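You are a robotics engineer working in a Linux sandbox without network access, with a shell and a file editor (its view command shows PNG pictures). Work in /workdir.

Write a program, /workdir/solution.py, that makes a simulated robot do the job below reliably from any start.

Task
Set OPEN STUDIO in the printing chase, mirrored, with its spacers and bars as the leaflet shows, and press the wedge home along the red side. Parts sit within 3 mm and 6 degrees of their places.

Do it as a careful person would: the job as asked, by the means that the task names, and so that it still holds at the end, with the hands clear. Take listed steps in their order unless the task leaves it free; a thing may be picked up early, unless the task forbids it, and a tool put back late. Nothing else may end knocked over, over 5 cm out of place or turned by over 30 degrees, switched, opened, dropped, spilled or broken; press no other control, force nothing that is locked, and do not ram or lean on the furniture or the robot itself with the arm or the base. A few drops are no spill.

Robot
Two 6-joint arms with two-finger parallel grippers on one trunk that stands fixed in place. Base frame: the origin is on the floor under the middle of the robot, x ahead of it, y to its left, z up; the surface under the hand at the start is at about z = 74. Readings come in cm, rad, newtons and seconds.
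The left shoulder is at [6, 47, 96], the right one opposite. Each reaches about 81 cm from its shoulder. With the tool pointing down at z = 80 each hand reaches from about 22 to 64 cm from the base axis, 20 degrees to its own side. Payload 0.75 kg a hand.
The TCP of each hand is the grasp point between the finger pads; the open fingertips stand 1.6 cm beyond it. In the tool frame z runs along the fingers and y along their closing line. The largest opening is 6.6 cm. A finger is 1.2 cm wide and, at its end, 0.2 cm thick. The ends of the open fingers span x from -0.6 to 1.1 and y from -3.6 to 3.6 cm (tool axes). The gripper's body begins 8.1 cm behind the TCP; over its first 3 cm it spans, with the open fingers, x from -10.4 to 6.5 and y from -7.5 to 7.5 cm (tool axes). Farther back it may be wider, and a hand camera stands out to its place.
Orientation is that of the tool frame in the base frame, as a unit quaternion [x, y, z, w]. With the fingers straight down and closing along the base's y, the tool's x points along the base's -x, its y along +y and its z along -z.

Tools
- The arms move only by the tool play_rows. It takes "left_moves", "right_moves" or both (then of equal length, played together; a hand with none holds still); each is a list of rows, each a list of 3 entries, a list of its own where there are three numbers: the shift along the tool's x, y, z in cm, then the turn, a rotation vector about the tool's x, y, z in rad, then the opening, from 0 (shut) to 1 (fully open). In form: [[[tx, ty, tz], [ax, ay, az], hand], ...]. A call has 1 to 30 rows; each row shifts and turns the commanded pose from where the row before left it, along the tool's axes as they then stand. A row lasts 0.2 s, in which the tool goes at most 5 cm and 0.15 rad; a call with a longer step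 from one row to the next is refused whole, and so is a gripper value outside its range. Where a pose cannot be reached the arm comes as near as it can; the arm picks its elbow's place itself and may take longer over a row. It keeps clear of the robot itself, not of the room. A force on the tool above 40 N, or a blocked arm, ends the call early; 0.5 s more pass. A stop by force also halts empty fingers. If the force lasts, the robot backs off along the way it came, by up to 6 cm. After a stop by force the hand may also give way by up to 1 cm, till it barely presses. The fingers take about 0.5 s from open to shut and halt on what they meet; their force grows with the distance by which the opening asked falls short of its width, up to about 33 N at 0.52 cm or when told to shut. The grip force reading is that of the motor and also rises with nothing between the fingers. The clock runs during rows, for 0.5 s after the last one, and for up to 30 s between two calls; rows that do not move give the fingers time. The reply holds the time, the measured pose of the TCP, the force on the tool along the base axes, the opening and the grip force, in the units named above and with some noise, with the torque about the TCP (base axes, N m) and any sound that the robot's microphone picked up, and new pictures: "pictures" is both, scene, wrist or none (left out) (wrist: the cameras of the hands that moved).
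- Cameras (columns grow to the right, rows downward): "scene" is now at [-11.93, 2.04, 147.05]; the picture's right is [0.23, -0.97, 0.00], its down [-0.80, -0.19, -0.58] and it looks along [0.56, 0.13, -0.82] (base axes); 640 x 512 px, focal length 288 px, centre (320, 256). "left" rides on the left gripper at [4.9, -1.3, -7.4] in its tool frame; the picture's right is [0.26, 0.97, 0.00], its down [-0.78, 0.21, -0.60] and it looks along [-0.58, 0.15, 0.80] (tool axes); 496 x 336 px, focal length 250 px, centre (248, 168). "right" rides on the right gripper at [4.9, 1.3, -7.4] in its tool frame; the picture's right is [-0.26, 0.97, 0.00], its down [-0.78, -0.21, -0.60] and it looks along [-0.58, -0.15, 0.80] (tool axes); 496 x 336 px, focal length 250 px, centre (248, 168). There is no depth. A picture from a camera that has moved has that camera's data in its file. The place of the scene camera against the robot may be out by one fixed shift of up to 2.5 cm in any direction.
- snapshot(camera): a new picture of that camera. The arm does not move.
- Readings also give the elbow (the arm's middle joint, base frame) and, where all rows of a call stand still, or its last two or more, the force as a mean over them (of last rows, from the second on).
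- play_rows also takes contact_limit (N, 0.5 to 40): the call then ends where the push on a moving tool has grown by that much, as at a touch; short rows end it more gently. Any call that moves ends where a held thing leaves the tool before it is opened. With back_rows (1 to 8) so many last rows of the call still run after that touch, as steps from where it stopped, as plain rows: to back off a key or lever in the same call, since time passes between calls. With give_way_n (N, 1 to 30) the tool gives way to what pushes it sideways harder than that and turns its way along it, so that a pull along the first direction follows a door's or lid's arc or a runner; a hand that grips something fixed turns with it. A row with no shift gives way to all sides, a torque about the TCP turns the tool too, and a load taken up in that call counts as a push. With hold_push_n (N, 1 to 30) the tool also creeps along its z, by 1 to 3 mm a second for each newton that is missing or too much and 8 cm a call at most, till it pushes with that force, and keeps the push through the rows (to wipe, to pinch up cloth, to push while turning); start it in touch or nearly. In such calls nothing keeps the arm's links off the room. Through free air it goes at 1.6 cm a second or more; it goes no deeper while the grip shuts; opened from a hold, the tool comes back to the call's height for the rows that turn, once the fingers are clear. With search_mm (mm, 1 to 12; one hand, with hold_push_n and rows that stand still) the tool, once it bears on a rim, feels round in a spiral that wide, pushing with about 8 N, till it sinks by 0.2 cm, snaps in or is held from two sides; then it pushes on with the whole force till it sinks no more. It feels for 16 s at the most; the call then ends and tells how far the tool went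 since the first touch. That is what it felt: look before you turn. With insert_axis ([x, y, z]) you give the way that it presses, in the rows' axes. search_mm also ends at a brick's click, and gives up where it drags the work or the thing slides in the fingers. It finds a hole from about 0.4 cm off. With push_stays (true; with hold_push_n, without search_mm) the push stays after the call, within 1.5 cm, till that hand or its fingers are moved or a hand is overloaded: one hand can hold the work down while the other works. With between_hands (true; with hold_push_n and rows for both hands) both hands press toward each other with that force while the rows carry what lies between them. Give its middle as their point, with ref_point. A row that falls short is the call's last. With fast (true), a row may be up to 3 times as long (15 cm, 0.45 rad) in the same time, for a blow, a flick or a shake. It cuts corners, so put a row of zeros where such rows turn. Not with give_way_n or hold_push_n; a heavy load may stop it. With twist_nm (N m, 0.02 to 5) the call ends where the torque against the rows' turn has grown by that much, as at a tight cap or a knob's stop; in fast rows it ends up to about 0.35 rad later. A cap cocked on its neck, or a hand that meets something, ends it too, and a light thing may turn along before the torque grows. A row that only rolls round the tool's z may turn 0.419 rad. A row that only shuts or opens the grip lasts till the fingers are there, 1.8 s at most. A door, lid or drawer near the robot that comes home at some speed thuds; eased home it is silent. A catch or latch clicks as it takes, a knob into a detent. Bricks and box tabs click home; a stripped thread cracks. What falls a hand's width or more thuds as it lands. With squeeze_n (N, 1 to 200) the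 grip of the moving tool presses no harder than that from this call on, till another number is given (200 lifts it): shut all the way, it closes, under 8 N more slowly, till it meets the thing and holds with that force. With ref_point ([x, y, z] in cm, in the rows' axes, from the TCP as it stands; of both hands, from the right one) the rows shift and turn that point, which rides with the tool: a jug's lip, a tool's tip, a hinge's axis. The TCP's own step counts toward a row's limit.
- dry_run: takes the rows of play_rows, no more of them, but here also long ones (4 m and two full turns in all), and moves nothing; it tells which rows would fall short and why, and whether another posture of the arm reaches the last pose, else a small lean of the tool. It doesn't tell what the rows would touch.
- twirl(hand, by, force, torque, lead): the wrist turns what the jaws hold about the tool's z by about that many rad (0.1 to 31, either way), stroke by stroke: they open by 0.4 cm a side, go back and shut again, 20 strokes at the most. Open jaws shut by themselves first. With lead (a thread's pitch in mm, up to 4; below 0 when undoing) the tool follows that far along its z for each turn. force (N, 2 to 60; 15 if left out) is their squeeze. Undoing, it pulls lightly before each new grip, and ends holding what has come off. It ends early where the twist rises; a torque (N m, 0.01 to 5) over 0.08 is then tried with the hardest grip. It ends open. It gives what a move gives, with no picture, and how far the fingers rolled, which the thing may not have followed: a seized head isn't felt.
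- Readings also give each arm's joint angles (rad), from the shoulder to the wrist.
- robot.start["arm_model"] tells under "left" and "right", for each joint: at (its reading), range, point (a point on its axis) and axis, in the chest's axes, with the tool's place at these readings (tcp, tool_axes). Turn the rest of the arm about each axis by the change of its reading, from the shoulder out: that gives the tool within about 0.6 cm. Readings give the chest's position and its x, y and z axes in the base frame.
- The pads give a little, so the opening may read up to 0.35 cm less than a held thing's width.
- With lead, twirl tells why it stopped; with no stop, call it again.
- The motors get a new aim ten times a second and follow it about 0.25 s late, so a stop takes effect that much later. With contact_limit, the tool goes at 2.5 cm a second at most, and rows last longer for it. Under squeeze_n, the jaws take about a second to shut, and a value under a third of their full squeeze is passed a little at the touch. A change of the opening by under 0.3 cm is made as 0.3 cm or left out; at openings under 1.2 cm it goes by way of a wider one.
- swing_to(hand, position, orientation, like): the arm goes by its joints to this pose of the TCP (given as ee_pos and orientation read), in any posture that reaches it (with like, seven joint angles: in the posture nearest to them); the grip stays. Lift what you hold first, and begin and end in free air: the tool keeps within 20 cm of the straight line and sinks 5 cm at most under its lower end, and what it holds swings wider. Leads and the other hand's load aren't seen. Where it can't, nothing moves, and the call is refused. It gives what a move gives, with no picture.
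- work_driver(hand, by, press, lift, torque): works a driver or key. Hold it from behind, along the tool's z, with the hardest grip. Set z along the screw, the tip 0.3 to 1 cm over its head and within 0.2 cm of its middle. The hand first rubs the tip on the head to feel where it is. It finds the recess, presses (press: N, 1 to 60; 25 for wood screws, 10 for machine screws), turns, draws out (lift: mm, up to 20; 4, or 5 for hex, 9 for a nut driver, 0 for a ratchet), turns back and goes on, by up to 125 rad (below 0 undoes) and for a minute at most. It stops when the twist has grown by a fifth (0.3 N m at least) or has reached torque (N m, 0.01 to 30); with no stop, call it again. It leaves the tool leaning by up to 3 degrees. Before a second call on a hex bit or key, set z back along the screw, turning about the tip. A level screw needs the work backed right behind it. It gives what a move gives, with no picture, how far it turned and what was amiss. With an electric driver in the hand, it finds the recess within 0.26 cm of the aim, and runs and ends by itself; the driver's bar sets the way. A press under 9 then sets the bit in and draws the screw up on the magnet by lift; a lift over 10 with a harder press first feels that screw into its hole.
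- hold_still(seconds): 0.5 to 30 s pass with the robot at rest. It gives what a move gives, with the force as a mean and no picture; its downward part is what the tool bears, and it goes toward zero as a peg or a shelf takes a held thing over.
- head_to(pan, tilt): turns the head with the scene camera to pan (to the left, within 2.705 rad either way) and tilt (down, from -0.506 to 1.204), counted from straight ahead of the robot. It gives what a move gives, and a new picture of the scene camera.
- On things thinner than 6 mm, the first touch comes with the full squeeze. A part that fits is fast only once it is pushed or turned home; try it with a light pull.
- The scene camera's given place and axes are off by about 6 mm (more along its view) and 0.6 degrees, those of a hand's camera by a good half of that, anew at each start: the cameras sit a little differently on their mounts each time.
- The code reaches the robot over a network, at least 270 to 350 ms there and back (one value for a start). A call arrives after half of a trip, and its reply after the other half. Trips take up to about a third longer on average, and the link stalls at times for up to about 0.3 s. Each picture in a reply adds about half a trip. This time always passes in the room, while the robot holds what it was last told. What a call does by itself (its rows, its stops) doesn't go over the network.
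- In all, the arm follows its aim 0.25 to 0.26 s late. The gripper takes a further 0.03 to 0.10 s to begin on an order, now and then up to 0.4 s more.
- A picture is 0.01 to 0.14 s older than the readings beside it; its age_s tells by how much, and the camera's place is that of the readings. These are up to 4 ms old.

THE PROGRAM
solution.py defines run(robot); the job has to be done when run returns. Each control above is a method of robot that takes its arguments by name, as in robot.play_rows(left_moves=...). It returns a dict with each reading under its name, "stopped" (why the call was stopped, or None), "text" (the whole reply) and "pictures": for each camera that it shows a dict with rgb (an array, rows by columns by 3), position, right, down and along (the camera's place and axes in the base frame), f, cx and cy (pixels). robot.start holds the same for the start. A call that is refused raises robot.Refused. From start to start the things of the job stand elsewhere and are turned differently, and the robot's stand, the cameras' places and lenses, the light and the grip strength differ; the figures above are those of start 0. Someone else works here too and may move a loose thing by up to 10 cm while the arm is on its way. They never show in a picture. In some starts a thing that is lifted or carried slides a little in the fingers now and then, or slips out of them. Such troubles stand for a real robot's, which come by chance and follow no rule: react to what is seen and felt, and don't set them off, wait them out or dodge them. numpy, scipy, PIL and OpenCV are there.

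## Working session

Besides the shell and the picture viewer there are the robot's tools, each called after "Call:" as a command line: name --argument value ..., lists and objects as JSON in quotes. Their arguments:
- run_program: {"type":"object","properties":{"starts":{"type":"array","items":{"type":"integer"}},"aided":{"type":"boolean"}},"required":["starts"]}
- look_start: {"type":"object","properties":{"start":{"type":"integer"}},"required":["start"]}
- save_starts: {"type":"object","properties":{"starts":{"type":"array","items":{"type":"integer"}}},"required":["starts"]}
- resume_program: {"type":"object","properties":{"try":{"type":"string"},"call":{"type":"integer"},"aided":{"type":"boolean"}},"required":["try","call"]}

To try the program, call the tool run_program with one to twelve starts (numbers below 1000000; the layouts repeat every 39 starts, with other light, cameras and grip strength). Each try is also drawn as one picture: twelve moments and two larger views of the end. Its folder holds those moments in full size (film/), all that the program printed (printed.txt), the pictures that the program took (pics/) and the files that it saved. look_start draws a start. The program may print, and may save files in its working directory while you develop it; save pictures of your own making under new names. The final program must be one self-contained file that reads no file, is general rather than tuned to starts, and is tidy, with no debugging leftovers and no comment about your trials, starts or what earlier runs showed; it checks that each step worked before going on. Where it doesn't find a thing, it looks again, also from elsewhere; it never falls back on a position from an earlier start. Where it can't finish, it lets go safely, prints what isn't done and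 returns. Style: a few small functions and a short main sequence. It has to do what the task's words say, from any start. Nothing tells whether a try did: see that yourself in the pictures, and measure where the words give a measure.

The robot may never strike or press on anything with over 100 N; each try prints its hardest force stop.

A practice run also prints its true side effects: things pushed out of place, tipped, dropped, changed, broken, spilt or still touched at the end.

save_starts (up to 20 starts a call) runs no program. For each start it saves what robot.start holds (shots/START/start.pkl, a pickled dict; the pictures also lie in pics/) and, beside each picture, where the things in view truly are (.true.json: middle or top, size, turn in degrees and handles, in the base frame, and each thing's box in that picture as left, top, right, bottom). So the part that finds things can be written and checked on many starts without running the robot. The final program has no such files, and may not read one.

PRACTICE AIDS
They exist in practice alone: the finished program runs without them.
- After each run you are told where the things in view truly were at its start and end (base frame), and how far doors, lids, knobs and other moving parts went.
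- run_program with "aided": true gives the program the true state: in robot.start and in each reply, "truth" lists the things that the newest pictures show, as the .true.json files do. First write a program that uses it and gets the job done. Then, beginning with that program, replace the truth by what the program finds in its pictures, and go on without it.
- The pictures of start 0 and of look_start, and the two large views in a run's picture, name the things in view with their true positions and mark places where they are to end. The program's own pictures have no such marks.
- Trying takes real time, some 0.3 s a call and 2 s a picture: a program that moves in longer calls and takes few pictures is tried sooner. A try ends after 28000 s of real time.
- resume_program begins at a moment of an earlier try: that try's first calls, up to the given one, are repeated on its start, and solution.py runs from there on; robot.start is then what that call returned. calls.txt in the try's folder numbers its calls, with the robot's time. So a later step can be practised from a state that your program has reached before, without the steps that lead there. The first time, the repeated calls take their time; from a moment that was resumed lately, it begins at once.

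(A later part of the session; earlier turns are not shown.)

Call:
run_program --starts '[211,212,213,216,219,221,222,224,225,227,229,231]' --aided true

```text
start 211: the program ran to its end; ended at 5544 s after 1963 calls; force stops 0; side effects: none; picture: runs/052_start211/film.png
truly, at the start (base frame, cm): printing chase middle [57.3, 7.7, 74.8], turned -91.0 degrees; metal spacer middle [47.3, -5.7, 74.9], turned 166.0 degrees; letter o block middle [60.9, 32.0, 76.0], turned -90.0 degrees; letter p block middle [43.2, 18.6, 75.2], turned 180.0 degrees; letter e block middle [60.9, 25.5, 76.0], turned -90.0 degrees; letter n block middle [50.0, 37.6, 76.0], turned 177.0 degrees; metal spacer middle [56.6, -14.4, 75.6], turned 150.0 degrees; spacing bar middle [63.4, -10.7, 75.6], turned -90.0 degrees; letter s block middle [41.5, 31.5, 75.2], turned 3.0 degrees; letter t block middle [58.1, 21.6, 76.0], turned 92.0 degrees; letter u block middle [47.7, 25.7, 75.5], turned 36.0 degrees; letter d block middle [42.6, 44.9, 75.2], turned 136.0 degrees; letter i block middle [70.6, 34.8, 75.2], turned 12.0 degrees; letter o block middle [53.5, 25.5, 76.0], turned -90.0 degrees; spacing bar middle [63.2, -21.7, 74.8], turned 174.0 degrees; locking wedge middle [44.5, -19.7, 74.7], turned -113.0 degrees
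truly, at the end (base frame, cm): printing chase middle [56.8, 5.6, 74.8], turned -91.0 degrees; metal spacer middle [38.9, 28.6, 74.8], turned -87.0 degrees; letter o block middle [59.6, 1.9, 75.6], turned 87.0 degrees; letter p block middle [59.8, 4.5, 75.6], turned -93.0 degrees; letter e block middle [60.0, 6.7, 75.6], turned -93.0 degrees; letter n block middle [42.4, 21.5, 75.2], turned 89.0 degrees; metal spacer middle [59.3, -0.3, 75.2], turned -93.0 degrees; spacing bar middle [68.1, -15.0, 75.6], turned -110.0 degrees; letter s block middle [54.1, 0.2, 75.6], turned -96.0 degrees; letter t block middle [54.3, 2.8, 75.6], turned -89.0 degrees; letter u block middle [38.8, 35.3, 75.2], turned 55.0 degrees; letter d block middle [45.5, 39.3, 75.2], turned -172.0 degrees; letter i block middle [45.7, 28.4, 75.2], turned 8.0 degrees; letter o block middle [35.5, 21.8, 75.2], turned 88.0 degrees; spacing bar middle [41.8, 46.4, 74.8], turned 6.0 degrees; locking wedge middle [44.5, -19.7, 74.7], turned -113.0 degrees
4   0.08 -0.   -0.    0.  ]
1365 !resync [ 0.02  0.02 -0.02  0.02  0.01  0.02]
1373 !earlier E#6 8 [-0.24 -0.37  0.08 -0.   -0.    0.  ]
1410 !earlier E#6 8 [-0.29 -0.37  0.08 -0.   -0.    0.  ]
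1412 !resync [ 0.01  0.03 -0.08  0.04  0.04 -0.01]
1426 !resync [-0.02  0.    0.05 -0.04 -0.03  0.02]
1429 !resync [-0.02  0.    0.   -0.01  0.01 -0.  ]
1439 !resync [ 0.04  0.01 -0.    0.04 -0.02 -0.01]
1447 !earlier E#6 8 [-0.32 -0.32  0.08 -0.   -0.    0.  ]
1447 !earlier spacer#21 0 [ 1.84  0.24  0.02 -0.    0.01 -0.02]
1460 !trouble the O cannot be set with this grip 
1468 !earlier spacer#16 0 [-2.3  -0.07  0.01 -0.    0.    0.01]
1468 !earlier O#4 0 [-2.3  -0.08  0.07  0.    0.    0.01]
1468 !earlier P#5 0 [-2.32 -0.1   0.08  0.   -0.    0.01]
1468 !earlier E#6 8 [-2.61 -0.39  0.09 -0.   -0.    0.01]
1468 !earlier N#12 1 [-2.59 -0.43  0.1  -0.   -0.    0.  ]
1468 !earlier bar#19 0 [-2.19 -0.37  0.03  0.01  0.    0.02]
1468 !earlier S#11 3 [-2.23 -0.51  0.06 -0.    0.    0.01]
1470 !earlier spacer#16 0 [-2.27 -0.08  0.01 -0.    0.    0.01]
1524 !resync [ 0.    0.   -0.02  0.04 -0.   -0.01]
1536 !trouble no room for the fingers beside the S 
1550 !trouble the right hand has met something 
1567 !resync [ 0.01 -0.01  0.06 -0.02 -0.02  0.01]
1577 !resync [ 0.    0.02 -0.03  0.05  0.   -0.03]
1587 !resync [ 0.02 -0.01  0.06 -0.02 -0.02  0.02]
1596 !resync [ 0.01  0.01 -0.04  0.02  0.02 -0.01]
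1605 !resync [-0.   -0.    0.03 -0.01 -0.01  0.  ]
1607 !trouble the P is not where it was 
1632 !resync [ 0.01  0.01 -0.03  0.04  0.01 -0.  ]
1653 !resync [-0.   -0.01  0.07 -0.01 -0.03 -0.01]
1704 !resync [ 0.    0.01 -0.03  0.02  0.01 -0.01]
1713 !resync [-0.01  0.    0.05 -0.01 -0.02  0.01]
1723 !resync [ 0.01  0.   -0.02  0.01  0.01 -0.01]
1732 !resync [ 0.   -0.01 -0.02  0.04  0.01 -0.01]
1742 !resync [-0.    0.    0.06 -0.02 -0.04 -0.01]
1791 !resync [ 0.   -0.   -0.02  0.01  0.01 -0.  ]
1855 !failed Traceback (most recent call last):
  File "solution.py", line 2330, in run
    work(world)
    ~~
Not done: could not set the O, part 13 of 15 (the left hand has met something).
1879 !resync [0.01 0.01 0.   0.   0.   0.  ]
1883 !resync [-0.01 -0.01 -0.01  0.01  0.01 -0.01]
1907 !resync [ 0.    0.01  0.02 -0.02  0.01  0.03]
1910 !resync [ 0.01  0.01 -0.05  0.03  0.02 -0.04]
1930 !resync [-0.    0.02  0.01 -0.01  0.02  0.01]
1958 !resync [ 0.01 -0.02 -0.01  0.03 -0.   -0.02]
1962 !resync [ 0.01 -0.01  0.02  0.04 -0.05 -0.02]
calls 1964 pics 430 real 5259s cpu 704s clock 5544

start 212: the program ran to its end; ended at 1789 s after 903 calls; force stops 0; side effects: none; picture: runs/052_start212/film.png
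truly, at the start (base frame, cm): printing chase middle [52.2, 4.0, 74.8], turned -90.0 degrees; metal spacer middle [46.2, -11.7, 75.6], turned 0.0 degrees; letter o block middle [55.9, 27.0, 76.0], turned -90.0 degrees; letter p block middle [37.5, 4.2, 75.2], turned 56.0 degrees; letter e block middle [62.8, 32.0, 75.2], turned 40.0 degrees; letter n block middle [48.6, 42.3, 75.2], turned 173.0 degrees; metal spacer middle [43.6, -22.9, 75.3], turned 139.0 degrees; spacing bar middle [58.4, -15.7, 75.6], turned -90.0 degrees; letter s block middle [39.1, 19.1, 75.2], turned -81.0 degrees; letter t block middle [54.9, 20.5, 76.0], turned 73.0 degrees; letter u block middle [48.5, 24.2, 76.0], turned -90.0 degrees; letter d block middle [42.8, 44.5, 75.2], turned -48.0 degrees; letter i block middle [67.0, 29.8, 75.2], turned 178.0 degrees; letter o block middle [48.5, 20.5, 76.0], turned -90.0 degrees; spacing bar middle [53.9, -19.4, 75.6], turned 90.0 degrees; locking wedge middle [50.3, -15.7, 76.1], turned -90.0 degrees
truly, at the end (base frame, cm): printing chase middle [51.8, 4.2, 74.8], turned -90.0 degrees; metal spacer middle [46.2, -11.7, 75.6], turned 0.0 degrees; letter o block middle [54.6, 0.6, 75.6], turned -92.0 degrees; letter p block middle [37.5, 25.0, 75.2], turned 89.0 degrees; letter e block middle [62.8, 32.0, 75.2], turned 40.0 degrees; letter n block middle [48.6, 42.3, 75.2], turned 173.0 degrees; metal spacer middle [54.2, -1.7, 75.2], turned 89.0 degrees; spacing bar middle [58.4, -15.7, 75.6], turned -90.0 degrees; letter s block middle [39.1, 19.1, 75.2], turned -81.0 degrees; letter t block middle [54.9, 20.5, 76.0], turned 73.0 degrees; letter u block middle [48.5, 24.2, 76.0], turned -90.0 degrees; letter d block middle [42.8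, 44.5, 75.2], turned -48.0 degrees; letter i block middle [67.0, 29.8, 75.2], turned 178.0 degrees; letter o block middle [55.0, 3.9, 75.6], turned 12.0 degrees; spacing bar middle [53.9, -19.4, 75.6], turned 90.0 degrees; locking wedge middle [50.3, -15.7, 76.1], turned -90.0 degrees
 186 !trouble injected 
 186 !dropped O#6 (42.27,4.71,79.40 y-122.3 t8.7)
 228 !trouble the left hand has met something 
 274 !resync [-0.01 -0.01 -0.01 -0.    0.01  0.  ]
 288 !resync [ 0.    0.02  0.01 -0.   -0.01  0.01]
 364 !resync [ 0.02 -0.01  0.01  0.01  0.01 -0.  ]
 367 !resync [-0.   -0.   -0.01 -0.   -0.02  0.01]
 370 !resync [-0.   -0.   -0.02  0.01 -0.01 -0.01]
 375 !resync [-0.02  0.01  0.01 -0.02  0.03  0.01]
 824 !failed Traceback (most recent call last):
  File "solution.py", line 2330, in run
    work(world)
    ~~
Not done: could not set the P, part 3 of 15 (the left hand has met something).
calls 904 pics 157 real 1861s cpu 130s clock 1789

start 213: the program ran to its end; ended at 2169 s after 777 calls; force stops 0; side effects: none; picture: runs/052_start213/film.png
truly, at the start (base frame, cm): printing chase middle [52.2, 4.0, 74.8], turned -90.0 degrees; metal spacer middle [46.2, -11.7, 75.6], turned 0.0 degrees; letter o block middle [53.9, 25.9, 76.0], turned -128.0 degrees; letter p block middle [37.0, 6.6, 75.2], turned -27.0 degrees; letter e block middle [55.9, 20.5, 76.0], turned -90.0 degrees; letter n block middle [36.6, 40.0, 75.2], turned 10.0 degrees; metal spacer middle [39.9, -12.6, 74.8], turned -16.0 degrees; spacing bar middle [58.4, -15.7, 75.6], turned -90.0 degrees; letter s block middle [40.3, 29.3, 75.2], turned -39.0 degrees; letter t block middle [55.9, 16.8, 76.0], turned -90.0 degrees; letter u block middle [48.5, 24.2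, 76.0], turned -90.0 degrees; letter d block middle [56.0, 42.4, 75.2], turned 71.0 degrees; letter i block middle [63.4, 27.8, 75.2], turned -65.0 degrees; letter o block middle [42.1, 20.1, 75.2], turned 164.0 degrees; spacing bar middle [54.3, -15.7, 75.6], turned -90.0 degrees; locking wedge middle [50.3, -15.7, 76.1], turned -90.0 degrees
truly, at the end (base frame, cm): printing chase middle [38.0, 4.2, 74.8], turned -90.0 degrees; metal spacer middle [42.1, -1.7, 75.2], turned 90.0 degrees; letter o block middle [53.9, 25.9, 76.0], turned -128.0 degrees; letter p block middle [42.1, 3.1, 75.6], turned -90.0 degrees; letter e block middle [42.1, 5.3, 75.6], turned -90.0 degrees; letter n block middle [42.1, 7.8, 75.6], turned 90.0 degrees; metal spacer middle [42.1, 10.1, 75.2], turned 90.0 degrees; spacing bar middle [58.4, -15.7, 75.6], turned -90.0 degrees; letter s block middle [37.2, -5.9, 75.1], turned 157.0 degrees; letter t block middle [55.9, 16.8, 76.0], turned -90.0 degrees; letter u block middle [48.5, 24.2, 76.0], turned -90.0 degrees; letter d block middle [56.0, 42.4, 75.2], turned 71.0 degrees; letter i block middle [63.4, 27.8, 75.2], turned -65.0 degrees; letter o block middle [42.1, 0.5, 75.6], turned -90.0 degrees; spacing bar middle [39.5, 4.3, 75.2], turned -90.0 degrees; locking wedge middle [50.3, -15.7, 76.1], turned -90.0 degrees
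 341 !trouble injected 
 341 !dropped spacer#20 (40.73,10.10,77.74 y-89.7 t0.4)
 462 !dropped S#4 (37.33,0.97,79.94 y-100.9 t3.2)
 472 !trouble the S is not where it was 
 595 !earlier bar#17 0 [ 0.61 -0.13  0.03  0.02 -0.   -0.01]
 660 !failed Traceback (most recent call last):
  File "solution.py", line 2330, in run
    work(world)
    ~~
Not done: could not set the S, part 8 of 15 (the S is not where it was).
 721 !trouble no room for the fingers beside the bar 
 776 !failed Traceback (most recent call last):
  File "solution.py", line 2330, in run
    work(world)
    ~~
Not done: could not push the chase back (no room for the fingers beside the bar).
calls 778 pics 157 real 2441s cpu 474s clock 2169

start 216: the program ran to its end; ended at 1871 s after 761 calls; force stops 0; side effects: none; picture: runs/052_start216/film.png
truly, at the start (base frame, cm): printing chase middle [52.2, 4.0, 74.8], turned -90.0 degrees; metal spacer middle [45.1, -7.8, 75.6], turned 18.0 degrees; letter o block middle [61.8, 31.1, 75.2], turned -179.0 degrees; letter p block middle [37.3, 4.2, 75.2], turned 83.0 degrees; letter e block middle [55.9, 20.5, 76.0], turned -90.0 degrees; letter n block middle [57.7, 44.4, 75.2], turned 46.0 degrees; metal spacer middle [42.7, -18.6, 74.9], turned 45.0 degrees; spacing bar middle [58.4, -15.7, 75.6], turned -90.0 degrees; letter s block middle [37.5, 30.7, 75.2], turned -148.0 degrees; letter t block middle [55.9, 16.8, 76.0], turned -90.0 degrees; letter u block middle [42.2, 24.1, 75.2], turned 47.0 degrees; letter d block middle [39.7, 40.3, 75.2], turned -54.0 degrees; letter i block middle [67.1, 30.9, 75.2], turned -153.0 degrees; letter o block middle [48.5, 20.5, 76.0], turned -90.0 degrees; spacing bar middle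 [54.3, -15.7, 75.6], turned -90.0 degrees; locking wedge middle [50.3, -15.7, 76.1], turned -90.0 degrees
truly, at the end (base frame, cm): printing chase middle [51.7, 4.5, 74.8], turned -89.0 degrees; metal spacer middle [55.8, -1.4, 75.2], turned 91.0 degrees; letter o block middle [50.5, 9.9, 75.6], turned 91.0 degrees; letter p block middle [55.7, 3.4, 75.6], turned -89.0 degrees; letter e block middle [55.7, 5.7, 75.6], turned -89.0 degrees; letter n block middle [55.7, 8.1, 75.6], turned -89.0 degrees; metal spacer middle [55.6, 10.5, 75.2], turned 91.0 degrees; spacing bar middle [48.1, 4.5, 75.2], turned -89.0 degrees; letter s block middle [50.7, -1.3, 75.6], turned -89.0 degrees; letter t block middle [50.7, 1.0, 75.6], turned -89.0 degrees; letter u block middle [50.6, 3.4, 75.6], turned -89.0 degrees; letter d block middle [50.6, 5.9, 75.6], turned -89.0 degrees; letter i block middle [50.6, 7.9, 75.6], turned 91.0 degrees; letter o block middle [55.8, 0.9, 75.6], turned 91.0 degrees; spacing bar middle [53.2, 4.6, 75.2], turned -89.0 degrees; locking wedge middle [46.5, 4.4, 75.8], turned -89.0 degrees
 274 !trouble injected 
 274 !dropped N#9 (36.65,8.75,79.64 y-90.2 t0.2)
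 418 !dropped S#10 (39.64,11.86,80.46 y178.1 t11.2)
 544 !trouble the I lies otherwise than it seemed 
 572 !trouble the I does not sit in the fingers as it should 
calls 762 pics 139 real 1986s cpu 180s clock 1871

start 219: the program ran to its end; ended at 1787 s after 739 calls; force stops 0; side effects: none; picture: runs/052_start219/film.png
truly, at the start (base frame, cm): printing chase middle [52.1, -6.3, 74.8], turned -88.0 degrees; metal spacer middle [46.7, -20.1, 75.6], turned -17.0 degrees; letter o block middle [56.2, 14.4, 76.0], turned -30.0 degrees; letter p block middle [39.0, 4.0, 75.2], turned 28.0 degrees; letter e block middle [61.0, 18.6, 75.2], turned -180.0 degrees; letter n block middle [40.3, 24.6, 75.2], turned -109.0 degrees; metal spacer middle [45.1, -26.5, 75.6], turned -95.0 degrees; spacing bar middle [58.4, -25.7, 75.6], turned -90.0 degrees; letter s block middle [48.5, 21.7, 76.0], turned -90.0 degrees; letter t block middle [55.9, 6.9, 76.0], turned -90.0 degrees; letter u block middle [48.5, 14.2, 76.0], turned -90.0 degrees; letter d block middle [40.9, 34.0, 75.2], turned -45.0 degrees; letter i block middle [65.3, 21.4, 75.2], turned 65.0 degrees; letter o block middle [42.2, 13.6, 75.2], turned -22.0 degrees; spacing bar middle [54.3, -25.7, 75.6], turned -90.0 degrees; locking wedge middle [50.3, -25.7, 76.1], turned -90.0 degrees
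truly, at the end (base frame, cm): printing chase middle [51.6, -6.6, 74.8], turned -88.0 degrees; metal spacer middle [55.4, -0.5, 75.2], turned 92.0 degrees; letter o block middle [55.7, -10.2, 75.6], turned -88.0 degrees; letter p block middle [55.7, -7.6, 75.6], turned -88.0 degrees; letter e block middle [55.6, -5.4, 75.6], turned -88.0 degrees; letter n block middle [55.5, -2.9, 75.6], turned 92.0 degrees; metal spacer middle [55.8, -12.4, 75.2], turned 92.0 degrees; spacing bar middle [48.0, -6.7, 75.2], turned -88.0 degrees; letter s block middle [50.7, -12.4, 75.6], turned -88.0 degrees; letter t block middle [50.6, -10.1, 75.6], turned -88.0 degrees; letter u block middle [50.6, -7.7, 75.6], turned -88.0 degrees; letter d block middle [50.5, -5.2, 75.6], turned -88.0 degrees; letter i block middle [50.4, -3.2, 75.6], turned -88.0 degrees; letter o block middle [50.3, -1.2, 75.6], turned -88.0 degrees; spacing bar middle [53.1, -6.6, 75.2], turned 92.0 degrees; locking wedge middle [46.4, -6.8, 75.8], turned 92.0 degrees
 192 !trouble injected 
 192 !dropped P#12 (39.37,-3.95,78.30 y-92.2 t0.6)
 239 !trouble the E is not where it was 
 565 !dropped O#8 (37.46,1.48,79.61 y71.4 t1.9)
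calls 740 pics 126 real 1896s cpu 156s clock 1786

start 221: the program ran to its end; ended at 1082 s after 419 calls; force stops 0; side effects: none; picture: runs/052_start221/film.png
truly, at the start (base frame, cm): printing chase middle [52.2, 4.0, 74.8], turned -90.0 degrees; metal spacer middle [46.2, -11.7, 75.6], turned 0.0 degrees; letter o block middle [63.5, 33.4, 75.2], turned 93.0 degrees; letter p block middle [48.5, 16.9, 76.0], turned -90.0 degrees; letter e block middle [55.9, 20.5, 76.0], turned -90.0 degrees; letter n block middle [52.2, 43.7, 75.2], turned 105.0 degrees; metal spacer middle [42.2, -21.1, 74.9], turned 163.0 degrees; spacing bar middle [58.4, -15.7, 75.6], turned -90.0 degrees; letter s block middle [48.5, 31.7, 76.0], turned -90.0 degrees; letter t block middle [55.9, 16.8, 76.0], turned -90.0 degrees; letter u block middle [48.5, 24.2, 76.0], turned -90.0 degrees; letter d block middle [40.5, 35.8, 75.2], turned -111.0 degrees; letter i block middle [62.9, 28.6, 75.2], turned 178.0 degrees; letter o block middle [42.1, 23.5, 75.2], turned -23.0 degrees; spacing bar middle [54.3, -15.7, 75.6], turned -90.0 degrees; locking wedge middle [50.3, -15.7, 76.1], turned -90.0 degrees
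truly, at the end (base frame, cm): printing chase middle [51.5, 3.8, 74.8], turned -90.0 degrees; metal spacer middle [54.0, -2.1, 75.2], turned 90.0 degrees; letter o block middle [63.5, 33.4, 75.2], turned 93.0 degrees; letter p block middle [54.6, 2.7, 75.6], turned -90.0 degrees; letter e block middle [54.6, 5.0, 75.6], turned -89.0 degrees; letter n block middle [54.4, 7.5, 75.6], turned -87.0 degrees; metal spacer middle [53.8, 9.8, 75.2], turned 91.0 degrees; spacing bar middle [33.8, 21.5, 74.8], turned 137.0 degrees; letter s block middle [48.5, 31.7, 76.0], turned -90.0 degrees; letter t block middle [55.9, 16.8, 76.0], turned -90.0 degrees; letter u block middle [48.5, 24.2, 76.0], turned -90.0 degrees; letter d block middle [40.5, 35.8, 75.2], turned -111.0 degrees; letter i block middle [62.9, 28.6, 75.2], turned 178.0 degrees; letter o block middle [54.3, 0.2, 75.6], turned 90.0 degrees; spacing bar middle [48.7, 2.5, 75.9], turned -71.0 degrees; locking wedge middle [50.3, -15.7, 76.1], turned -90.0 degrees
 296 !trouble injected 
 296 !dropped bar#17 (39.10,2.85,80.10 y90.5 t5.0)
 319 !trouble no hand reaches there 
 364 !failed Traceback (most recent call last):
  File "solution.py", line 2330, in run
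    work(world)
    ~~
Not done: could not set the bar, part 7 of 15 (no hand reaches there).
calls 420 pics 91 real 1168s cpu 110s clock 1082

start 222: the program ran to its end; ended at 1935 s after 833 calls; force stops 0; side effects: none; picture: runs/052_start222/film.png
truly, at the start (base frame, cm): printing chase middle [52.2, 4.0, 74.8], turned -90.0 degrees; metal spacer middle [46.2, -11.7, 75.6], turned 0.0 degrees; letter o block middle [55.9, 27.0, 76.0], turned -90.0 degrees; letter p block middle [47.4, 15.9, 76.0], turned -92.0 degrees; letter e block middle [66.3, 30.5, 75.2], turned -1.0 degrees; letter n block middle [55.8, 42.8, 75.2], turned -87.0 degrees; metal spacer middle [32.7, -11.2, 74.8], turned -51.0 degrees; spacing bar middle [58.4, -15.7, 75.6], turned -90.0 degrees; letter s block middle [35.0, 21.9, 75.2], turned -94.0 degrees; letter t block middle [55.9, 16.8, 76.0], turned -90.0 degrees; letter u block middle [48.5, 24.2, 76.0], turned -90.0 degrees; letter d block middle [38.4, 37.4, 75.2], turned -147.0 degrees; letter i block middle [55.9, 23.6, 76.0], turned -90.0 degrees; letter o block middle [48.5, 20.5, 76.0], turned -90.0 degrees; spacing bar middle [54.3, -15.7, 75.6], turned -90.0 degrees; locking wedge middle [50.3, -15.7, 76.1], turned -90.0 degrees
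truly, at the end (base frame, cm): printing chase middle [51.6, 4.2, 74.8], turned -90.0 degrees; metal spacer middle [55.7, -1.8, 75.2], turned 90.0 degrees; letter o block middle [55.7, 0.5, 75.6], turned -90.0 degrees; letter p block middle [55.7, 3.0, 75.6], turned -90.0 degrees; letter e block middle [55.7, 5.3, 75.6], turned -90.0 degrees; letter n block middle [55.7, 7.7, 75.6], turned 90.0 degrees; metal spacer middle [55.7, 10.1, 75.2], turned -90.0 degrees; spacing bar middle [48.0, 4.2, 75.2], turned -90.0 degrees; letter s block middle [50.6, -1.6, 75.6], turned 90.0 degrees; letter t block middle [50.6, 0.7, 75.6], turned -90.0 degrees; letter u block middle [50.6, 3.1, 75.6], turned -90.0 degrees; letter d block middle [50.6, 5.6, 75.6], turned -90.0 degrees; letter i block middle [50.6, 7.6, 75.6], turned -90.0 degrees; letter o block middle [50.6, 9.6, 75.6], turned 90.0 degrees; spacing bar middle [53.1, 4.1, 75.2], turned 90.0 degrees; locking wedge middle [46.5, 4.2, 75.8], turned -90.0 degrees
 336 !trouble injected 
 336 !dropped bar#17 (37.60,4.31,80.19 y89.2 t5.4)
 360 !trouble the right hand has met something 
 523 !dropped S#12 (36.07,-1.89,80.10 y-90.6 t0.2)
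calls 834 pics 138 real 2083s cpu 214s clock 1935

start 224: the program ran to its end; ended at 2110 s after 881 calls; force stops 0; side effects: none; picture: runs/052_start224/film.png
truly, at the start (base frame, cm): printing chase middle [57.2, 4.0, 74.8], turned -90.0 degrees; metal spacer middle [51.2, -11.7, 75.6], turned 0.0 degrees; letter o block middle [59.3, 16.8, 76.0], turned -89.0 degrees; letter p block middle [50.3, 16.5, 76.0], turned -71.0 degrees; letter e block middle [60.9, 20.5, 76.0], turned -90.0 degrees; letter n block middle [49.6, 38.2, 75.7], turned -118.0 degrees; metal spacer middle [46.0, -13.2, 74.8], turned 67.0 degrees; spacing bar middle [63.4, -15.7, 75.6], turned -90.0 degrees; letter s block middle [39.9, 23.6, 75.2], turned -57.0 degrees; letter t block middle [70.3, 29.6, 75.2], turned -103.0 degrees; letter u block middle [53.5, 24.2, 76.0], turned -90.0 degrees; letter d block middle [53.3, 44.0, 75.2], turned 71.0 degrees; letter i block middle [60.7, 24.9, 76.0], turned -33.0 degrees; letter o block middle [47.7, 24.1, 75.2], turned -25.0 degrees; spacing bar middle [59.3, -15.7, 75.6], turned -90.0 degrees; locking wedge middle [55.3, -15.7, 76.1], turned -90.0 degrees
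truly, at the end (base frame, cm): printing chase middle [56.7, 4.1, 74.8], turned -90.0 degrees; metal spacer middle [60.8, -1.9, 75.2], turned 90.0 degrees; letter o block middle [55.6, 9.5, 75.6], turned -90.0 degrees; letter p block middle [60.7, 3.0, 75.6], turned -90.0 degrees; letter e block middle [60.7, 5.2, 75.6], turned -90.0 degrees; letter n block middle [60.7, 7.7, 75.6], turned 90.0 degrees; metal spacer middle [60.7, 10.1, 75.2], turned -90.0 degrees; spacing bar middle [58.2, 4.1, 75.2], turned -90.0 degrees; letter s block middle [55.7, -1.6, 75.6], turned 90.0 degrees; letter t block middle [55.7, 0.6, 75.6], turned -90.0 degrees; letter u block middle [55.6, 3.0, 75.6], turned -90.0 degrees; letter d block middle [55.6, 5.6, 75.6], turned -90.0 degrees; letter i block middle [55.6, 7.5, 75.6], turned -90.0 degrees; letter o block middle [60.8, 0.4, 75.6], turned -90.0 degrees; spacing bar middle [53.1, 4.1, 75.2], turned -90.0 degrees; locking wedge middle [51.5, 4.0, 75.8], turned -90.0 degrees
  61 !trouble the left hand has met something 
 178 !trouble injected 
 178 !dropped P#5 (49.27,10.66,78.82 y-79.6 t0.2)
 187 !trouble the P is not where it was 
 417 !cut short stopped in row 4 (right hand): the held thing left the tool; the commanded pose is now the mea
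 417 !trouble the right arm was stopped: stopped in row 4 (right hand): the held thing left the tool; the comm
 417 !dropped bar#18 (60.29,-16.01,79.35 y89.7 t0.4)
 419 !resync [-0.   -0.02 -0.01  0.   -0.02 -0.  ]
 459 !trouble the right hand has met something 
 649 !dropped I#7 (44.24,10.20,80.00 y100.0 t0.6)
calls 882 pics 139 real 2134s cpu 180s clock 2110

start 225: the program ran to its end; ended at 1392 s after 481 calls; force stops 0; side effects: none; picture: runs/052_start225/film.png
truly, at the start (base frame, cm): printing chase middle [52.1, 4.6, 74.8], turned -90.0 degrees; metal spacer middle [45.2, -12.4, 75.6], turned 143.0 degrees; letter o block middle [62.5, 30.0, 75.2], turned 4.0 degrees; letter p block middle [38.1, 7.4, 75.2], turned -39.0 degrees; letter e block middle [55.9, 20.5, 76.0], turned -90.0 degrees; letter n block middle [58.9, 40.9, 75.2], turned -86.0 degrees; metal spacer middle [40.8, -24.5, 74.8], turned -102.0 degrees; spacing bar middle [58.4, -15.7, 75.6], turned -90.0 degrees; letter s block middle [34.6, 21.0, 75.2], turned 18.0 degrees; letter t block middle [55.9, 16.9, 76.0], turned -90.0 degrees; letter u block middle [48.5, 24.2, 76.0], turned -90.0 degrees; letter d block middle [40.0, 40.8, 75.2], turned -71.0 degrees; letter i block middle [57.4, 26.6, 76.0], turned -19.0 degrees; letter o block middle [42.7, 20.6, 75.6], turned 140.0 degrees; spacing bar middle [54.3, -15.7, 75.6], turned -90.0 degrees; locking wedge middle [50.3, -15.7, 76.1], turned -90.0 degrees
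truly, at the end (base frame, cm): printing chase middle [51.6, 5.3, 74.8], turned -89.0 degrees; metal spacer middle [54.3, -0.7, 75.2], turned 90.0 degrees; letter o block middle [54.5, 1.7, 75.6], turned -90.0 degrees; letter p block middle [54.8, 4.2, 75.6], turned -90.0 degrees; letter e block middle [54.6, 6.5, 75.6], turned 90.0 degrees; letter n block middle [58.9, 40.9, 75.2], turned -86.0 degrees; metal spacer middle [40.8, -24.5, 74.8], turned -102.0 degrees; spacing bar middle [58.4, -15.7, 75.6], turned -90.0 degrees; letter s block middle [34.6, 21.0, 75.2], turned 18.0 degrees; letter t block middle [55.9, 16.8, 76.0], turned -90.0 degrees; letter u block middle [48.5, 24.2, 76.0], turned -90.0 degrees; letter d block middle [40.0, 40.8, 75.2], turned -71.0 degrees; letter i block middle [57.4, 26.6, 76.0], turned -19.0 degrees; letter o block middle [42.7, 20.6, 75.6], turned 140.0 degrees; spacing bar middle [54.3, -15.7, 75.6], turned -90.0 degrees; locking wedge middle [50.3, -15.7, 76.1], turned -90.0 degrees
 204 !trouble injected 
 204 !dropped E#8 (44.96,9.05,80.00 y-89.8 t0.5)
 213 !trouble the E is not where it was 
 416 !trouble the E does not sit in the fingers as it should 
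 450 !failed Traceback (most recent call last):
  File "solution.py", line 2330, in run
    work(world)
    ~~
Not done: could not set the E, part 4 of 15 (the E does not sit in the fingers as it should).
calls 482 pics 103 real 1613s cpu 284s clock 1392

start 227: the program ran to its end; ended at 1754 s after 738 calls; force stops 0; side effects: none; picture: runs/052_start227/film.png
truly, at the start (base frame, cm): printing chase middle [52.2, 4.0, 74.8], turned -90.0 degrees; metal spacer middle [48.6, -9.7, 75.6], turned 119.0 degrees; letter o block middle [55.9, 27.0, 76.0], turned -90.0 degrees; letter p block middle [48.5, 16.9, 76.0], turned -90.0 degrees; letter e block middle [61.9, 28.3, 75.2], turned 7.0 degrees; letter n block middle [49.9, 38.8, 75.6], turned -12.0 degrees; metal spacer middle [42.0, -23.5, 74.8], turned 41.0 degrees; spacing bar middle [58.4, -15.7, 75.6], turned -90.0 degrees; letter s block middle [34.6, 21.8, 75.2], turned -159.0 degrees; letter t block middle [55.9, 16.8, 76.0], turned -90.0 degrees; letter u block middle [48.5, 24.2, 76.0], turned -90.0 degrees; letter d block middle [39.7, 42.5, 75.2], turned 85.0 degrees; letter i block middle [65.6, 32.9, 75.2], turned 112.0 degrees; letter o block middle [48.5, 20.5, 76.0], turned -90.0 degrees; spacing bar middle [54.3, -15.7, 75.6], turned -90.0 degrees; locking wedge middle [39.6, -19.1, 75.2], turned 2.0 degrees
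truly, at the end (base frame, cm): printing chase middle [51.7, 3.8, 74.8], turned -90.0 degrees; metal spacer middle [55.7, -2.2, 75.2], turned 90.0 degrees; letter o block middle [50.6, 9.2, 75.6], turned 90.0 degrees; letter p block middle [55.7, 2.7, 75.6], turned -90.0 degrees; letter e block middle [55.7, 5.0, 75.6], turned -90.0 degrees; letter n block middle [55.7, 7.4, 75.6], turned 90.0 degrees; metal spacer middle [55.7, 9.8, 75.2], turned -90.0 degrees; spacing bar middle [48.1, 3.8, 75.2], turned -90.0 degrees; letter s block middle [50.6, -1.9, 75.6], turned -90.0 degrees; letter t block middle [50.6, 0.3, 75.6], turned -90.0 degrees; letter u block middle [50.6, 2.7, 75.6], turned -90.0 degrees; letter d block middle [50.6, 5.3, 75.6], turned -90.0 degrees; letter i block middle [50.6, 7.2, 75.6], turned 90.0 degrees; letter o block middle [55.7, 0.2, 75.6], turned -90.0 degrees; spacing bar middle [53.2, 3.8, 75.2], turned -90.0 degrees; locking wedge middle [46.5, 3.8, 75.8], turned 90.0 degrees
 187 !trouble injected 
 187 !dropped E#4 (38.91,6.81,81.56 y-111.3 t10.8)
 354 !dropped S#13 (35.58,-1.33,77.94 y-90.9 t0.5)
 368 !trouble the fingers missed the S 
 373 !trouble no room for the fingers beside the S 
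 578 !cut short stopped in row 4 (right hand): the held thing left the tool; the commanded pose is now the mea
 578 !trouble the right arm was stopped: stopped in row 4 (right hand): the held thing left the tool; the comm
 578 !dropped wedge#21 (39.70,-19.12,78.72 y2.2 t87.5)
 580 !resync [-0.   -0.02 -0.02  0.    0.01  0.  ]
 584 !trouble the wedge lies otherwise than it seemed 
 623 !trouble the wedge has its foot on the other side 
calls 739 pics 120 real 1906s cpu 155s clock 1754

start 229: the program ran to its end; ended at 1789 s after 736 calls; force stops 0; side effects: none; picture: runs/052_start229/film.png
truly, at the start (base frame, cm): printing chase middle [52.2, 4.0, 74.8], turned -90.0 degrees; metal spacer middle [43.7, -10.6, 75.4], turned 68.0 degrees; letter o block middle [64.6, 31.5, 75.2], turned -99.0 degrees; letter p block middle [40.8, 17.0, 75.2], turned -94.0 degrees; letter e block middle [55.9, 20.5, 76.0], turned -90.0 degrees; letter n block middle [56.6, 43.2, 75.2], turned 145.0 degrees; metal spacer middle [39.7, -23.4, 74.8], turned 40.0 degrees; spacing bar middle [58.4, -15.7, 75.6], turned -90.0 degrees; letter s block middle [33.7, 29.5, 75.2], turned -74.0 degrees; letter t block middle [57.5, 16.6, 76.0], turned 90.0 degrees; letter u block middle [48.5, 21.1, 76.0], turned -36.0 degrees; letter d block middle [39.3, 38.0, 75.2], turned 82.0 degrees; letter i block middle [62.8, 27.2, 75.2], turned 92.0 degrees; letter o block middle [42.1, 21.6, 75.2], turned 70.0 degrees; spacing bar middle [54.3, -15.7, 75.6], turned -90.0 degrees; locking wedge middle [50.3, -15.7, 76.1], turned -90.0 degrees
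truly, at the end (base frame, cm): printing chase middle [51.6, 4.2, 74.8], turned -90.0 degrees; metal spacer middle [55.6, 10.2, 75.2], turned -90.0 degrees; letter o block middle [55.7, 0.5, 75.6], turned -90.0 degrees; letter p block middle [55.7, 3.1, 75.6], turned -90.0 degrees; letter e block middle [55.6, 5.3, 75.6], turned -90.0 degrees; letter n block middle [55.6, 7.8, 75.6], turned -90.0 degrees; metal spacer middle [55.7, -1.8, 75.2], turned -90.0 degrees; spacing bar middle [48.0, 4.3, 75.2], turned -90.0 degrees; letter s block middle [50.6, -1.5, 75.6], turned 90.0 degrees; letter t block middle [50.6, 0.7, 75.6], turned -90.0 degrees; letter u block middle [50.6, 3.1, 75.6], turned -90.0 degrees; letter d block middle [50.5, 5.7, 75.6], turned -90.0 degrees; letter i block middle [50.5, 7.6, 75.6], turned 90.0 degrees; letter o block middle [50.5, 9.6, 75.6], turned 90.0 degrees; spacing bar middle [53.1, 4.2, 75.2], turned -90.0 degrees; locking wedge middle [46.4, 4.2, 75.8], turned -90.0 degrees
 122 !trouble injected 
 122 !dropped O#13 (41.54,5.96,79.33 y-136.9 t12.9)
 263 !trouble no room for the fingers beside the spacer 
 517 !dropped O#13 (34.84,13.15,78.57 y-26.0 t0.8)
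 534 !trouble the fingers missed the O 
 540 !trouble the O is not where it was 
calls 737 pics 124 real 1867s cpu 161s clock 1789

start 231: the program ran to its end; ended at 2064 s after 848 calls; force stops 0; side effects: none; picture: runs/052_start231/film.png
truly, at the start (base frame, cm): printing chase middle [57.2, 4.0, 74.8], turned -90.0 degrees; metal spacer middle [50.5, -10.3, 75.6], turned 15.0 degrees; letter o block middle [66.4, 30.5, 75.6], turned -57.0 degrees; letter p block middle [41.8, 15.4, 75.2], turned 86.0 degrees; letter e block middle [73.1, 30.4, 75.2], turned -49.0 degrees; letter n block middle [44.3, 41.1, 75.2], turned 43.0 degrees; metal spacer middle [45.8, -17.5, 74.8], turned -55.0 degrees; spacing bar middle [63.4, -15.7, 75.6], turned -90.0 degrees; letter s block middle [37.9, 23.6, 75.2], turned -107.0 degrees; letter t block middle [60.9, 16.8, 76.0], turned -90.0 degrees; letter u block middle [53.5, 24.2, 76.0], turned -90.0 degrees; letter d block middle [63.8, 38.5, 75.6], turned 74.0 degrees; letter i block middle [58.4, 21.5, 76.0], turned 156.0 degrees; letter o block middle [53.5, 20.5, 76.0], turned -90.0 degrees; spacing bar middle [59.3, -15.7, 75.6], turned -90.0 degrees; locking wedge middle [55.3, -15.7, 76.1], turned -90.0 degrees
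truly, at the end (base frame, cm): printing chase middle [57.0, 4.0, 74.8], turned -89.0 degrees; metal spacer middle [61.0, 10.0, 75.2], turned -89.0 degrees; letter o block middle [61.1, 0.4, 75.6], turned -89.0 degrees; letter p block middle [61.1, 3.0, 75.6], turned -89.0 degrees; letter e block middle [61.1, 5.2, 75.6], turned -89.0 degrees; letter n block middle [61.0, 7.7, 75.6], turned -89.0 degrees; metal spacer middle [61.1, -1.9, 75.2], turned -89.0 degrees; spacing bar middle [53.4, 4.1, 75.2], turned -89.0 degrees; letter s block middle [56.0, -1.7, 75.6], turned 91.0 degrees; letter t block middle [56.0, 0.6, 75.6], turned -89.0 degrees; letter u block middle [56.0, 3.0, 75.6], turned -89.0 degrees; letter d block middle [56.0, 5.5, 75.6], turned -89.0 degrees; letter i block middle [55.9, 7.5, 75.6], turned 91.0 degrees; letter o block middle [55.9, 9.5, 75.6], turned 91.0 degrees; spacing bar middle [58.5, 4.0, 75.2], turned -89.0 degrees; locking wedge middle [51.9, 4.0, 75.8], turned -89.0 degrees
 132 !trouble injected 
 132 !dropped O#10 (47.57,3.86,78.33 y89.6 t0.2)
 456 !dropped T#8 (42.38,9.56,79.35 y-160.8 t9.2)
 478 !trouble the T is not where it was 
 514 !trouble the T does not sit in the fingers as it should 
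 544 !earlier T#8 2 [-0.1  -0.05  0.05  0.   -0.   -0.  ]
calls 849 pics 147 real 2148s cpu 217s clock 2063
```

```bash
cd /workdir && for s in 212 213 221 225; do echo "== $s"; grep '!' runs/052_start$s/log.txt | grep -v resync | cut -c1-190 | awk -v s=$s 'BEGIN{p=0} /inject/{p=1} p' | head -50; done
```

```text
== 212
 186 !inject O#6 (-0.36,5.11,4.61 y-32.5 t8.8)
 186 !trouble injected 
 186 !dropped O#6 (42.27,4.71,79.40 y-122.3 t8.7)
 213 !examine O#8 0.81 0.81 [ 0.01 -0.04  0.14 -0.02  0.01  0.  ]
 213 !set O#8 left 0.51 [-0.21 -0.11  0.08 -0.    0.   -0.  ] True true(-0.2,-0.1,0.1 y0 t0) ch[37.0, 4.1]-90
 228 !trouble the left hand has met something 
 255 !trouble the left hand has met something 
 286 !trouble the left hand has met something 
 315 !trouble the left hand has met something 
 345 !trouble the left hand has met something 
 373 !trouble the left hand has met something 
 396 !trouble the left hand has met something 
 422 !trouble the left hand has met something 
 446 !trouble the left hand has met something 
 465 !trouble the left hand has met something 
 488 !trouble the left hand has met something 
 516 !trouble the left hand has met something 
 542 !trouble the left hand has met something 
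 562 !trouble the left hand has met something 
 587 !trouble the left hand has met something 
 608 !trouble the left hand has met something 
 637 !trouble the left hand has met something 
 660 !trouble the left hand has met something 
 680 !trouble the left hand has met something 
 710 !trouble the left hand has met something 
 738 !trouble the left hand has met something 
 765 !trouble the left hand has met something 
 794 !trouble the left hand has met something 
 824 !trouble the left hand has met something 
 824 !failed Traceback (most recent call last):
 834 !chase (37.18,4.35,74.84 y-89.7 t0.2) (51.86,4.26,74.80 y-89.9 t0.2)
 834 !stage P#14 (51.24,7.64,75.16 y-44.7 t0.0) left 0.91 (51.36,7.76,75.25 y-44.7 t0.0)
 851 !chase (37.17,4.35,74.84 y-89.7 t0.2) (51.86,4.26,74.80 y-89.9 t0.2)
 851 !stage P#14 (51.61,7.77,75.15 y-44.8 t0.0) left 1.18 (37.36,25.26,75.25 y90.2 t0.0)
 871 !chase (37.17,4.35,74.84 y-89.7 t0.2) (51.86,4.26,74.80 y-89.9 t0.2)
 901 !chase (51.90,4.57,74.80 y-89.7 t0.2) (51.86,4.26,74.80 y-89.9 t0.2)
== 213
 341 !inject spacer#20 (-6.19,3.73,2.97 y0.1 t0.2)
 341 !trouble injected 
 341 !dropped spacer#20 (40.73,10.10,77.74 y-89.7 t0.4)
 344 !stage spacer#20 (40.58,9.97,75.20 y-89.3 t3.0) left 3.73 (39.82,17.81,74.95 y-179.4 t0.0)
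 378 !gauge spacer#20 1.73 1.80
 408 !examine spacer#20 0.93 0.87 [-0.03 -0.01  0.09 -0.02  0.03 -0.01]
 408 !set spacer#20 left 1.05 [-0.17 -0.17  0.06  0.   -0.   -0.01] True true(-0.1,-0.0,0.0 y0 t0) ch[37.9, 4.2]-90
 434 !examine bar#17 0.96 0.97 [-0.   -0.02  0.06  0.   -0.    0.  ]
 434 !set bar#17 right 2.10 [ 0.03 -1.34  0.05  0.   -0.   -0.  ] True true(0.1,-1.3,0.0 y0 t0) ch[37.9, 4.2]-90
 447 !pushed bar#17 [-0.05 -0.13 -0.    0.    0.   -0.  ] True true(0.0,-0.1,0.0 y0 t0) ch[37.9, 4.2]-90
 462 !inject S#4 (2.99,0.19,5.12 y-11.0 t3.5)
 462 !trouble injected 
 462 !dropped S#4 (37.33,0.97,79.94 y-100.9 t3.2)
 467 !stage S#4 (32.40,3.02,75.90 y63.5 t107.6) right 42.24 (36.32,-10.19,75.80 y63.3 t90.0)
 472 !trouble the S is not where it was 
 474 !stage S#4 (32.54,2.71,77.15 y67.3 t88.0) right 1.73 (32.82,-10.19,75.56 y-157.9 t11.5)
 498 !trouble the S is not where it was 
 503 !stage S#4 (31.47,-8.89,76.95 y-108.4 t116.5) right 41.99 (36.32,-10.19,75.20 y-153.4 t90.0)
 505 !trouble the S is not where it was 
 508 !stage S#4 (31.63,-8.40,78.19 y-107.4 t112.9) right 42.01 (36.32,-10.19,75.20 y-152.4 t90.0)
 510 !trouble the S is not where it was 
 512 !stage S#4 (31.54,-8.37,78.54 y-106.1 t111.5) right 42.01 (36.32,-10.19,75.20 y-151.1 t90.0)
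 514 !trouble the S is not where it was 
 522 !stage S#4 (32.81,-8.86,75.33 y-55.4 t89.4) right 1.94 (32.82,-10.19,75.45 y110.8 t11.5)
 544 !trouble the S is not where it was 
 550 !stage S#4 (32.77,-10.70,76.10 y34.5 t92.7) right 1.06 (32.82,-10.19,75.45 y107.8 t11.5)
 570 !trouble the S is not where it was 
 575 !stage S#4 (32.72,-9.70,75.70 y-74.1 t161.2) right 42.54 (36.32,-10.19,75.99 y-120.3 t101.5)
 595 !earlier bar#17 0 [ 0.61 -0.13  0.03  0.02 -0.   -0.01]
 595 !stage bar#17 (38.57,3.40,75.24 y89.7 t0.8) None 1000 None
 595 !drag bar#17 (38.57,3.40,75.24 y89.7 t0.8) [-1.76 -1.77  0.  ]
 613 !stage bar#17 (38.52,3.87,75.23 y90.8 t2.0) None 1000 None
 613 !drag bar#17 (38.52,3.87,75.23 y90.8 t2.0) [-0.95 -2.31  0.  ]
 629 !stage bar#17 (38.47,3.83,75.25 y90.6 t1.9) None 1000 None
 629 !drag bar#17 (38.47,3.83,75.25 y90.6 t1.9) [-0.95 -2.31  0.  ]
 644 !stage bar#17 (38.46,3.70,75.27 y91.2 t2.5) None 1000 None
 644 !drag bar#17 (38.46,3.70,75.27 y91.2 t2.5) [-0.92  0.38  0.  ]
 660 !failed Traceback (most recent call last):
 662 !chase (36.94,3.95,74.81 y-89.9 t0.3) (50.82,3.81,74.78 y-89.8 t0.3)
 662 !stage bar#17 (38.43,3.92,75.31 y90.5 t2.2) None 1000 None
 662 !drag bar#17 (38.43,3.92,75.31 y90.5 t2.2) [-0.96  2.31  0.  ]
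 684 !chase (36.93,3.95,74.81 y-89.9 t0.3) (50.82,3.81,74.78 y-89.8 t0.3)
 684 !stage bar#17 (38.32,3.99,75.34 y90.3 t1.9) None 1000 None
 684 !drag bar#17 (38.32,3.99,75.34 y90.3 t1.9) [-0.92  0.38  0.  ]
 702 !chase (36.93,3.96,74.81 y-89.9 t0.3) (50.82,3.81,74.78 y-89.8 t0.3)
 702 !stage bar#17 (38.32,4.02,75.22 y90.2 t0.0) None 1000 None
 702 !drag bar#17 (38.32,4.02,75.22 y90.2 t0.0) [-0.96  2.31  0.  ]
 717 !chase (36.92,3.97,74.81 y-89.9 t0.4) (50.82,3.81,74.78 y-89.8 t0.3)
 717 !stage bar#17 (38.30,5.22,75.20 y90.2 t0.0) left 8.33 (32.82,21.31,74.95 y-44.8 t0.0)
 721 !trouble no room for the fingers beside the bar 
== 221
 296 !inject bar#17 (0.91,2.01,5.30 y179.6 t5.0)
 296 !trouble injected 
 296 !dropped bar#17 (39.10,2.85,80.10 y90.5 t5.0)
 319 !examine bar#18 0.88 0.89 [ 0.    0.02  0.08  0.01 -0.01  0.  ]
 319 !set bar#18 right 4.34 [ 0.03 -1.42  0.04  0.   -0.    0.01] True true(0.1,-1.4,0.0 y1 t0) ch[37.1, 4.0]-90
 319 !trouble no hand reaches there 
 321 !trouble no hand reaches there 
 324 !trouble no hand reaches there 
 326 !trouble no hand reaches there 
 328 !trouble no hand reaches there 
 330 !trouble no hand reaches there 
 332 !trouble no hand reaches there 
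 334 !trouble no hand reaches there 
 336 !trouble no hand reaches there 
 338 !trouble no hand reaches there 
 340 !trouble no hand reaches there 
 342 !trouble no hand reaches there 
 344 !trouble no hand reaches there 
 346 !trouble no hand reaches there 
 348 !trouble no hand reaches there 
 350 !trouble no hand reaches there 
 352 !trouble no hand reaches there 
 355 !trouble no hand reaches there 
 358 !trouble no hand reaches there 
 360 !trouble no hand reaches there 
 362 !trouble no hand reaches there 
 364 !trouble no hand reaches there 
 364 !failed Traceback (most recent call last):
 366 !chase (37.06,3.67,74.79 y-89.2 t0.0) (51.57,3.79,74.79 y-89.8 t0.0)
 366 !stage bar#17 (37.34,3.62,75.24 y91.4 t0.1) left 8.62 (33.57,21.29,74.95 y-43.6 t0.0)
 390 !chase (37.04,3.68,74.79 y-89.1 t0.1) (51.57,3.79,74.79 y-89.8 t0.0)
 417 !chase (51.50,3.65,74.79 y-89.4 t0.1) (51.57,3.79,74.79 y-89.8 t0.0)
== 225
 204 !inject E#8 (-4.05,7.93,5.21 y-0.6 t0.6)
 204 !trouble injected 
 204 !dropped E#8 (44.96,9.05,80.00 y-89.8 t0.5)
 210 !stage E#8 (51.23,9.93,75.12 y126.1 t114.4) left 42.43 (48.64,8.37,75.80 y81.4 t90.0)
 213 !trouble the E is not where it was 
 215 !stage E#8 (51.24,9.88,75.14 y124.6 t116.7) left 42.55 (48.64,8.37,75.80 y169.7 t90.0)
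 217 !trouble the E is not where it was 
 219 !stage E#8 (51.25,9.86,75.15 y123.8 t117.8) left 42.59 (48.64,8.37,75.80 y168.5 t90.0)
 221 !trouble the E is not where it was 
 231 !stage E#8 (50.88,9.94,75.78 y-72.6 t108.6) left 42.51 (48.64,8.37,75.15 y-27.6 t90.0)
 246 !stage E#8 (48.67,8.47,75.09 y-55.3 t90.3) left 43.05 (48.64,1.37,75.15 y-55.3 t90.0)
 262 !stage E#8 (48.81,1.21,75.02 y-12.7 t91.1) left 43.03 (48.64,8.37,75.15 y-12.7 t90.0)
 276 !stage E#8 (48.60,8.45,74.98 y-26.7 t92.0) left 43.06 (48.64,1.37,75.15 y-26.7 t90.0)
 291 !stage E#8 (48.73,1.38,75.04 y-43.1 t91.7) left 43.09 (48.64,8.37,75.15 y-43.1 t90.0)
 307 !stage E#8 (48.83,8.02,75.02 y-23.4 t92.8) left 43.04 (48.64,1.37,75.15 y-23.4 t90.0)
 322 !stage E#8 (49.17,1.14,75.05 y-65.1 t92.7) left 43.74 (48.64,8.37,75.15 y-65.1 t90.0)
 336 !stage E#8 (48.83,8.41,75.02 y-78.5 t90.4) left 43.14 (48.64,1.37,75.97 y175.3 t90.0)
 351 !stage E#8 (48.15,1.53,75.55 y175.5 t89.8) right 3.08 (48.64,8.37,75.56 y-4.5 t11.5)
 378 !trouble the E is not where it was 
 383 !stage E#8 (48.89,8.10,74.90 y-7.2 t99.7) left 1.02 (48.64,8.37,75.44 y-3.5 t11.5)
 404 !trouble the E is not where it was 
 416 !trouble the E does not sit in the fingers as it should 
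 450 !examine E#8 0.50 0.48 [-0.09  0.3   0.3   0.31 -0.12 -0.02]
 450 !set E#8 left 0.56 [-0.1  -0.05  0.05 -0.    0.    0.  ] False true(-0.1,-0.2,0.1 y0 t0) ch[36.2, 4.8]-89
 450 !failed Traceback (most recent call last):
 452 !chase (37.19,5.03,74.82 y-89.2 t0.1) (52.64,4.87,74.80 y-89.4 t0.2)
 479 !chase (52.54,5.51,74.80 y-89.2 t0.2) (52.64,4.87,74.80 y-89.4 t0.2)
```

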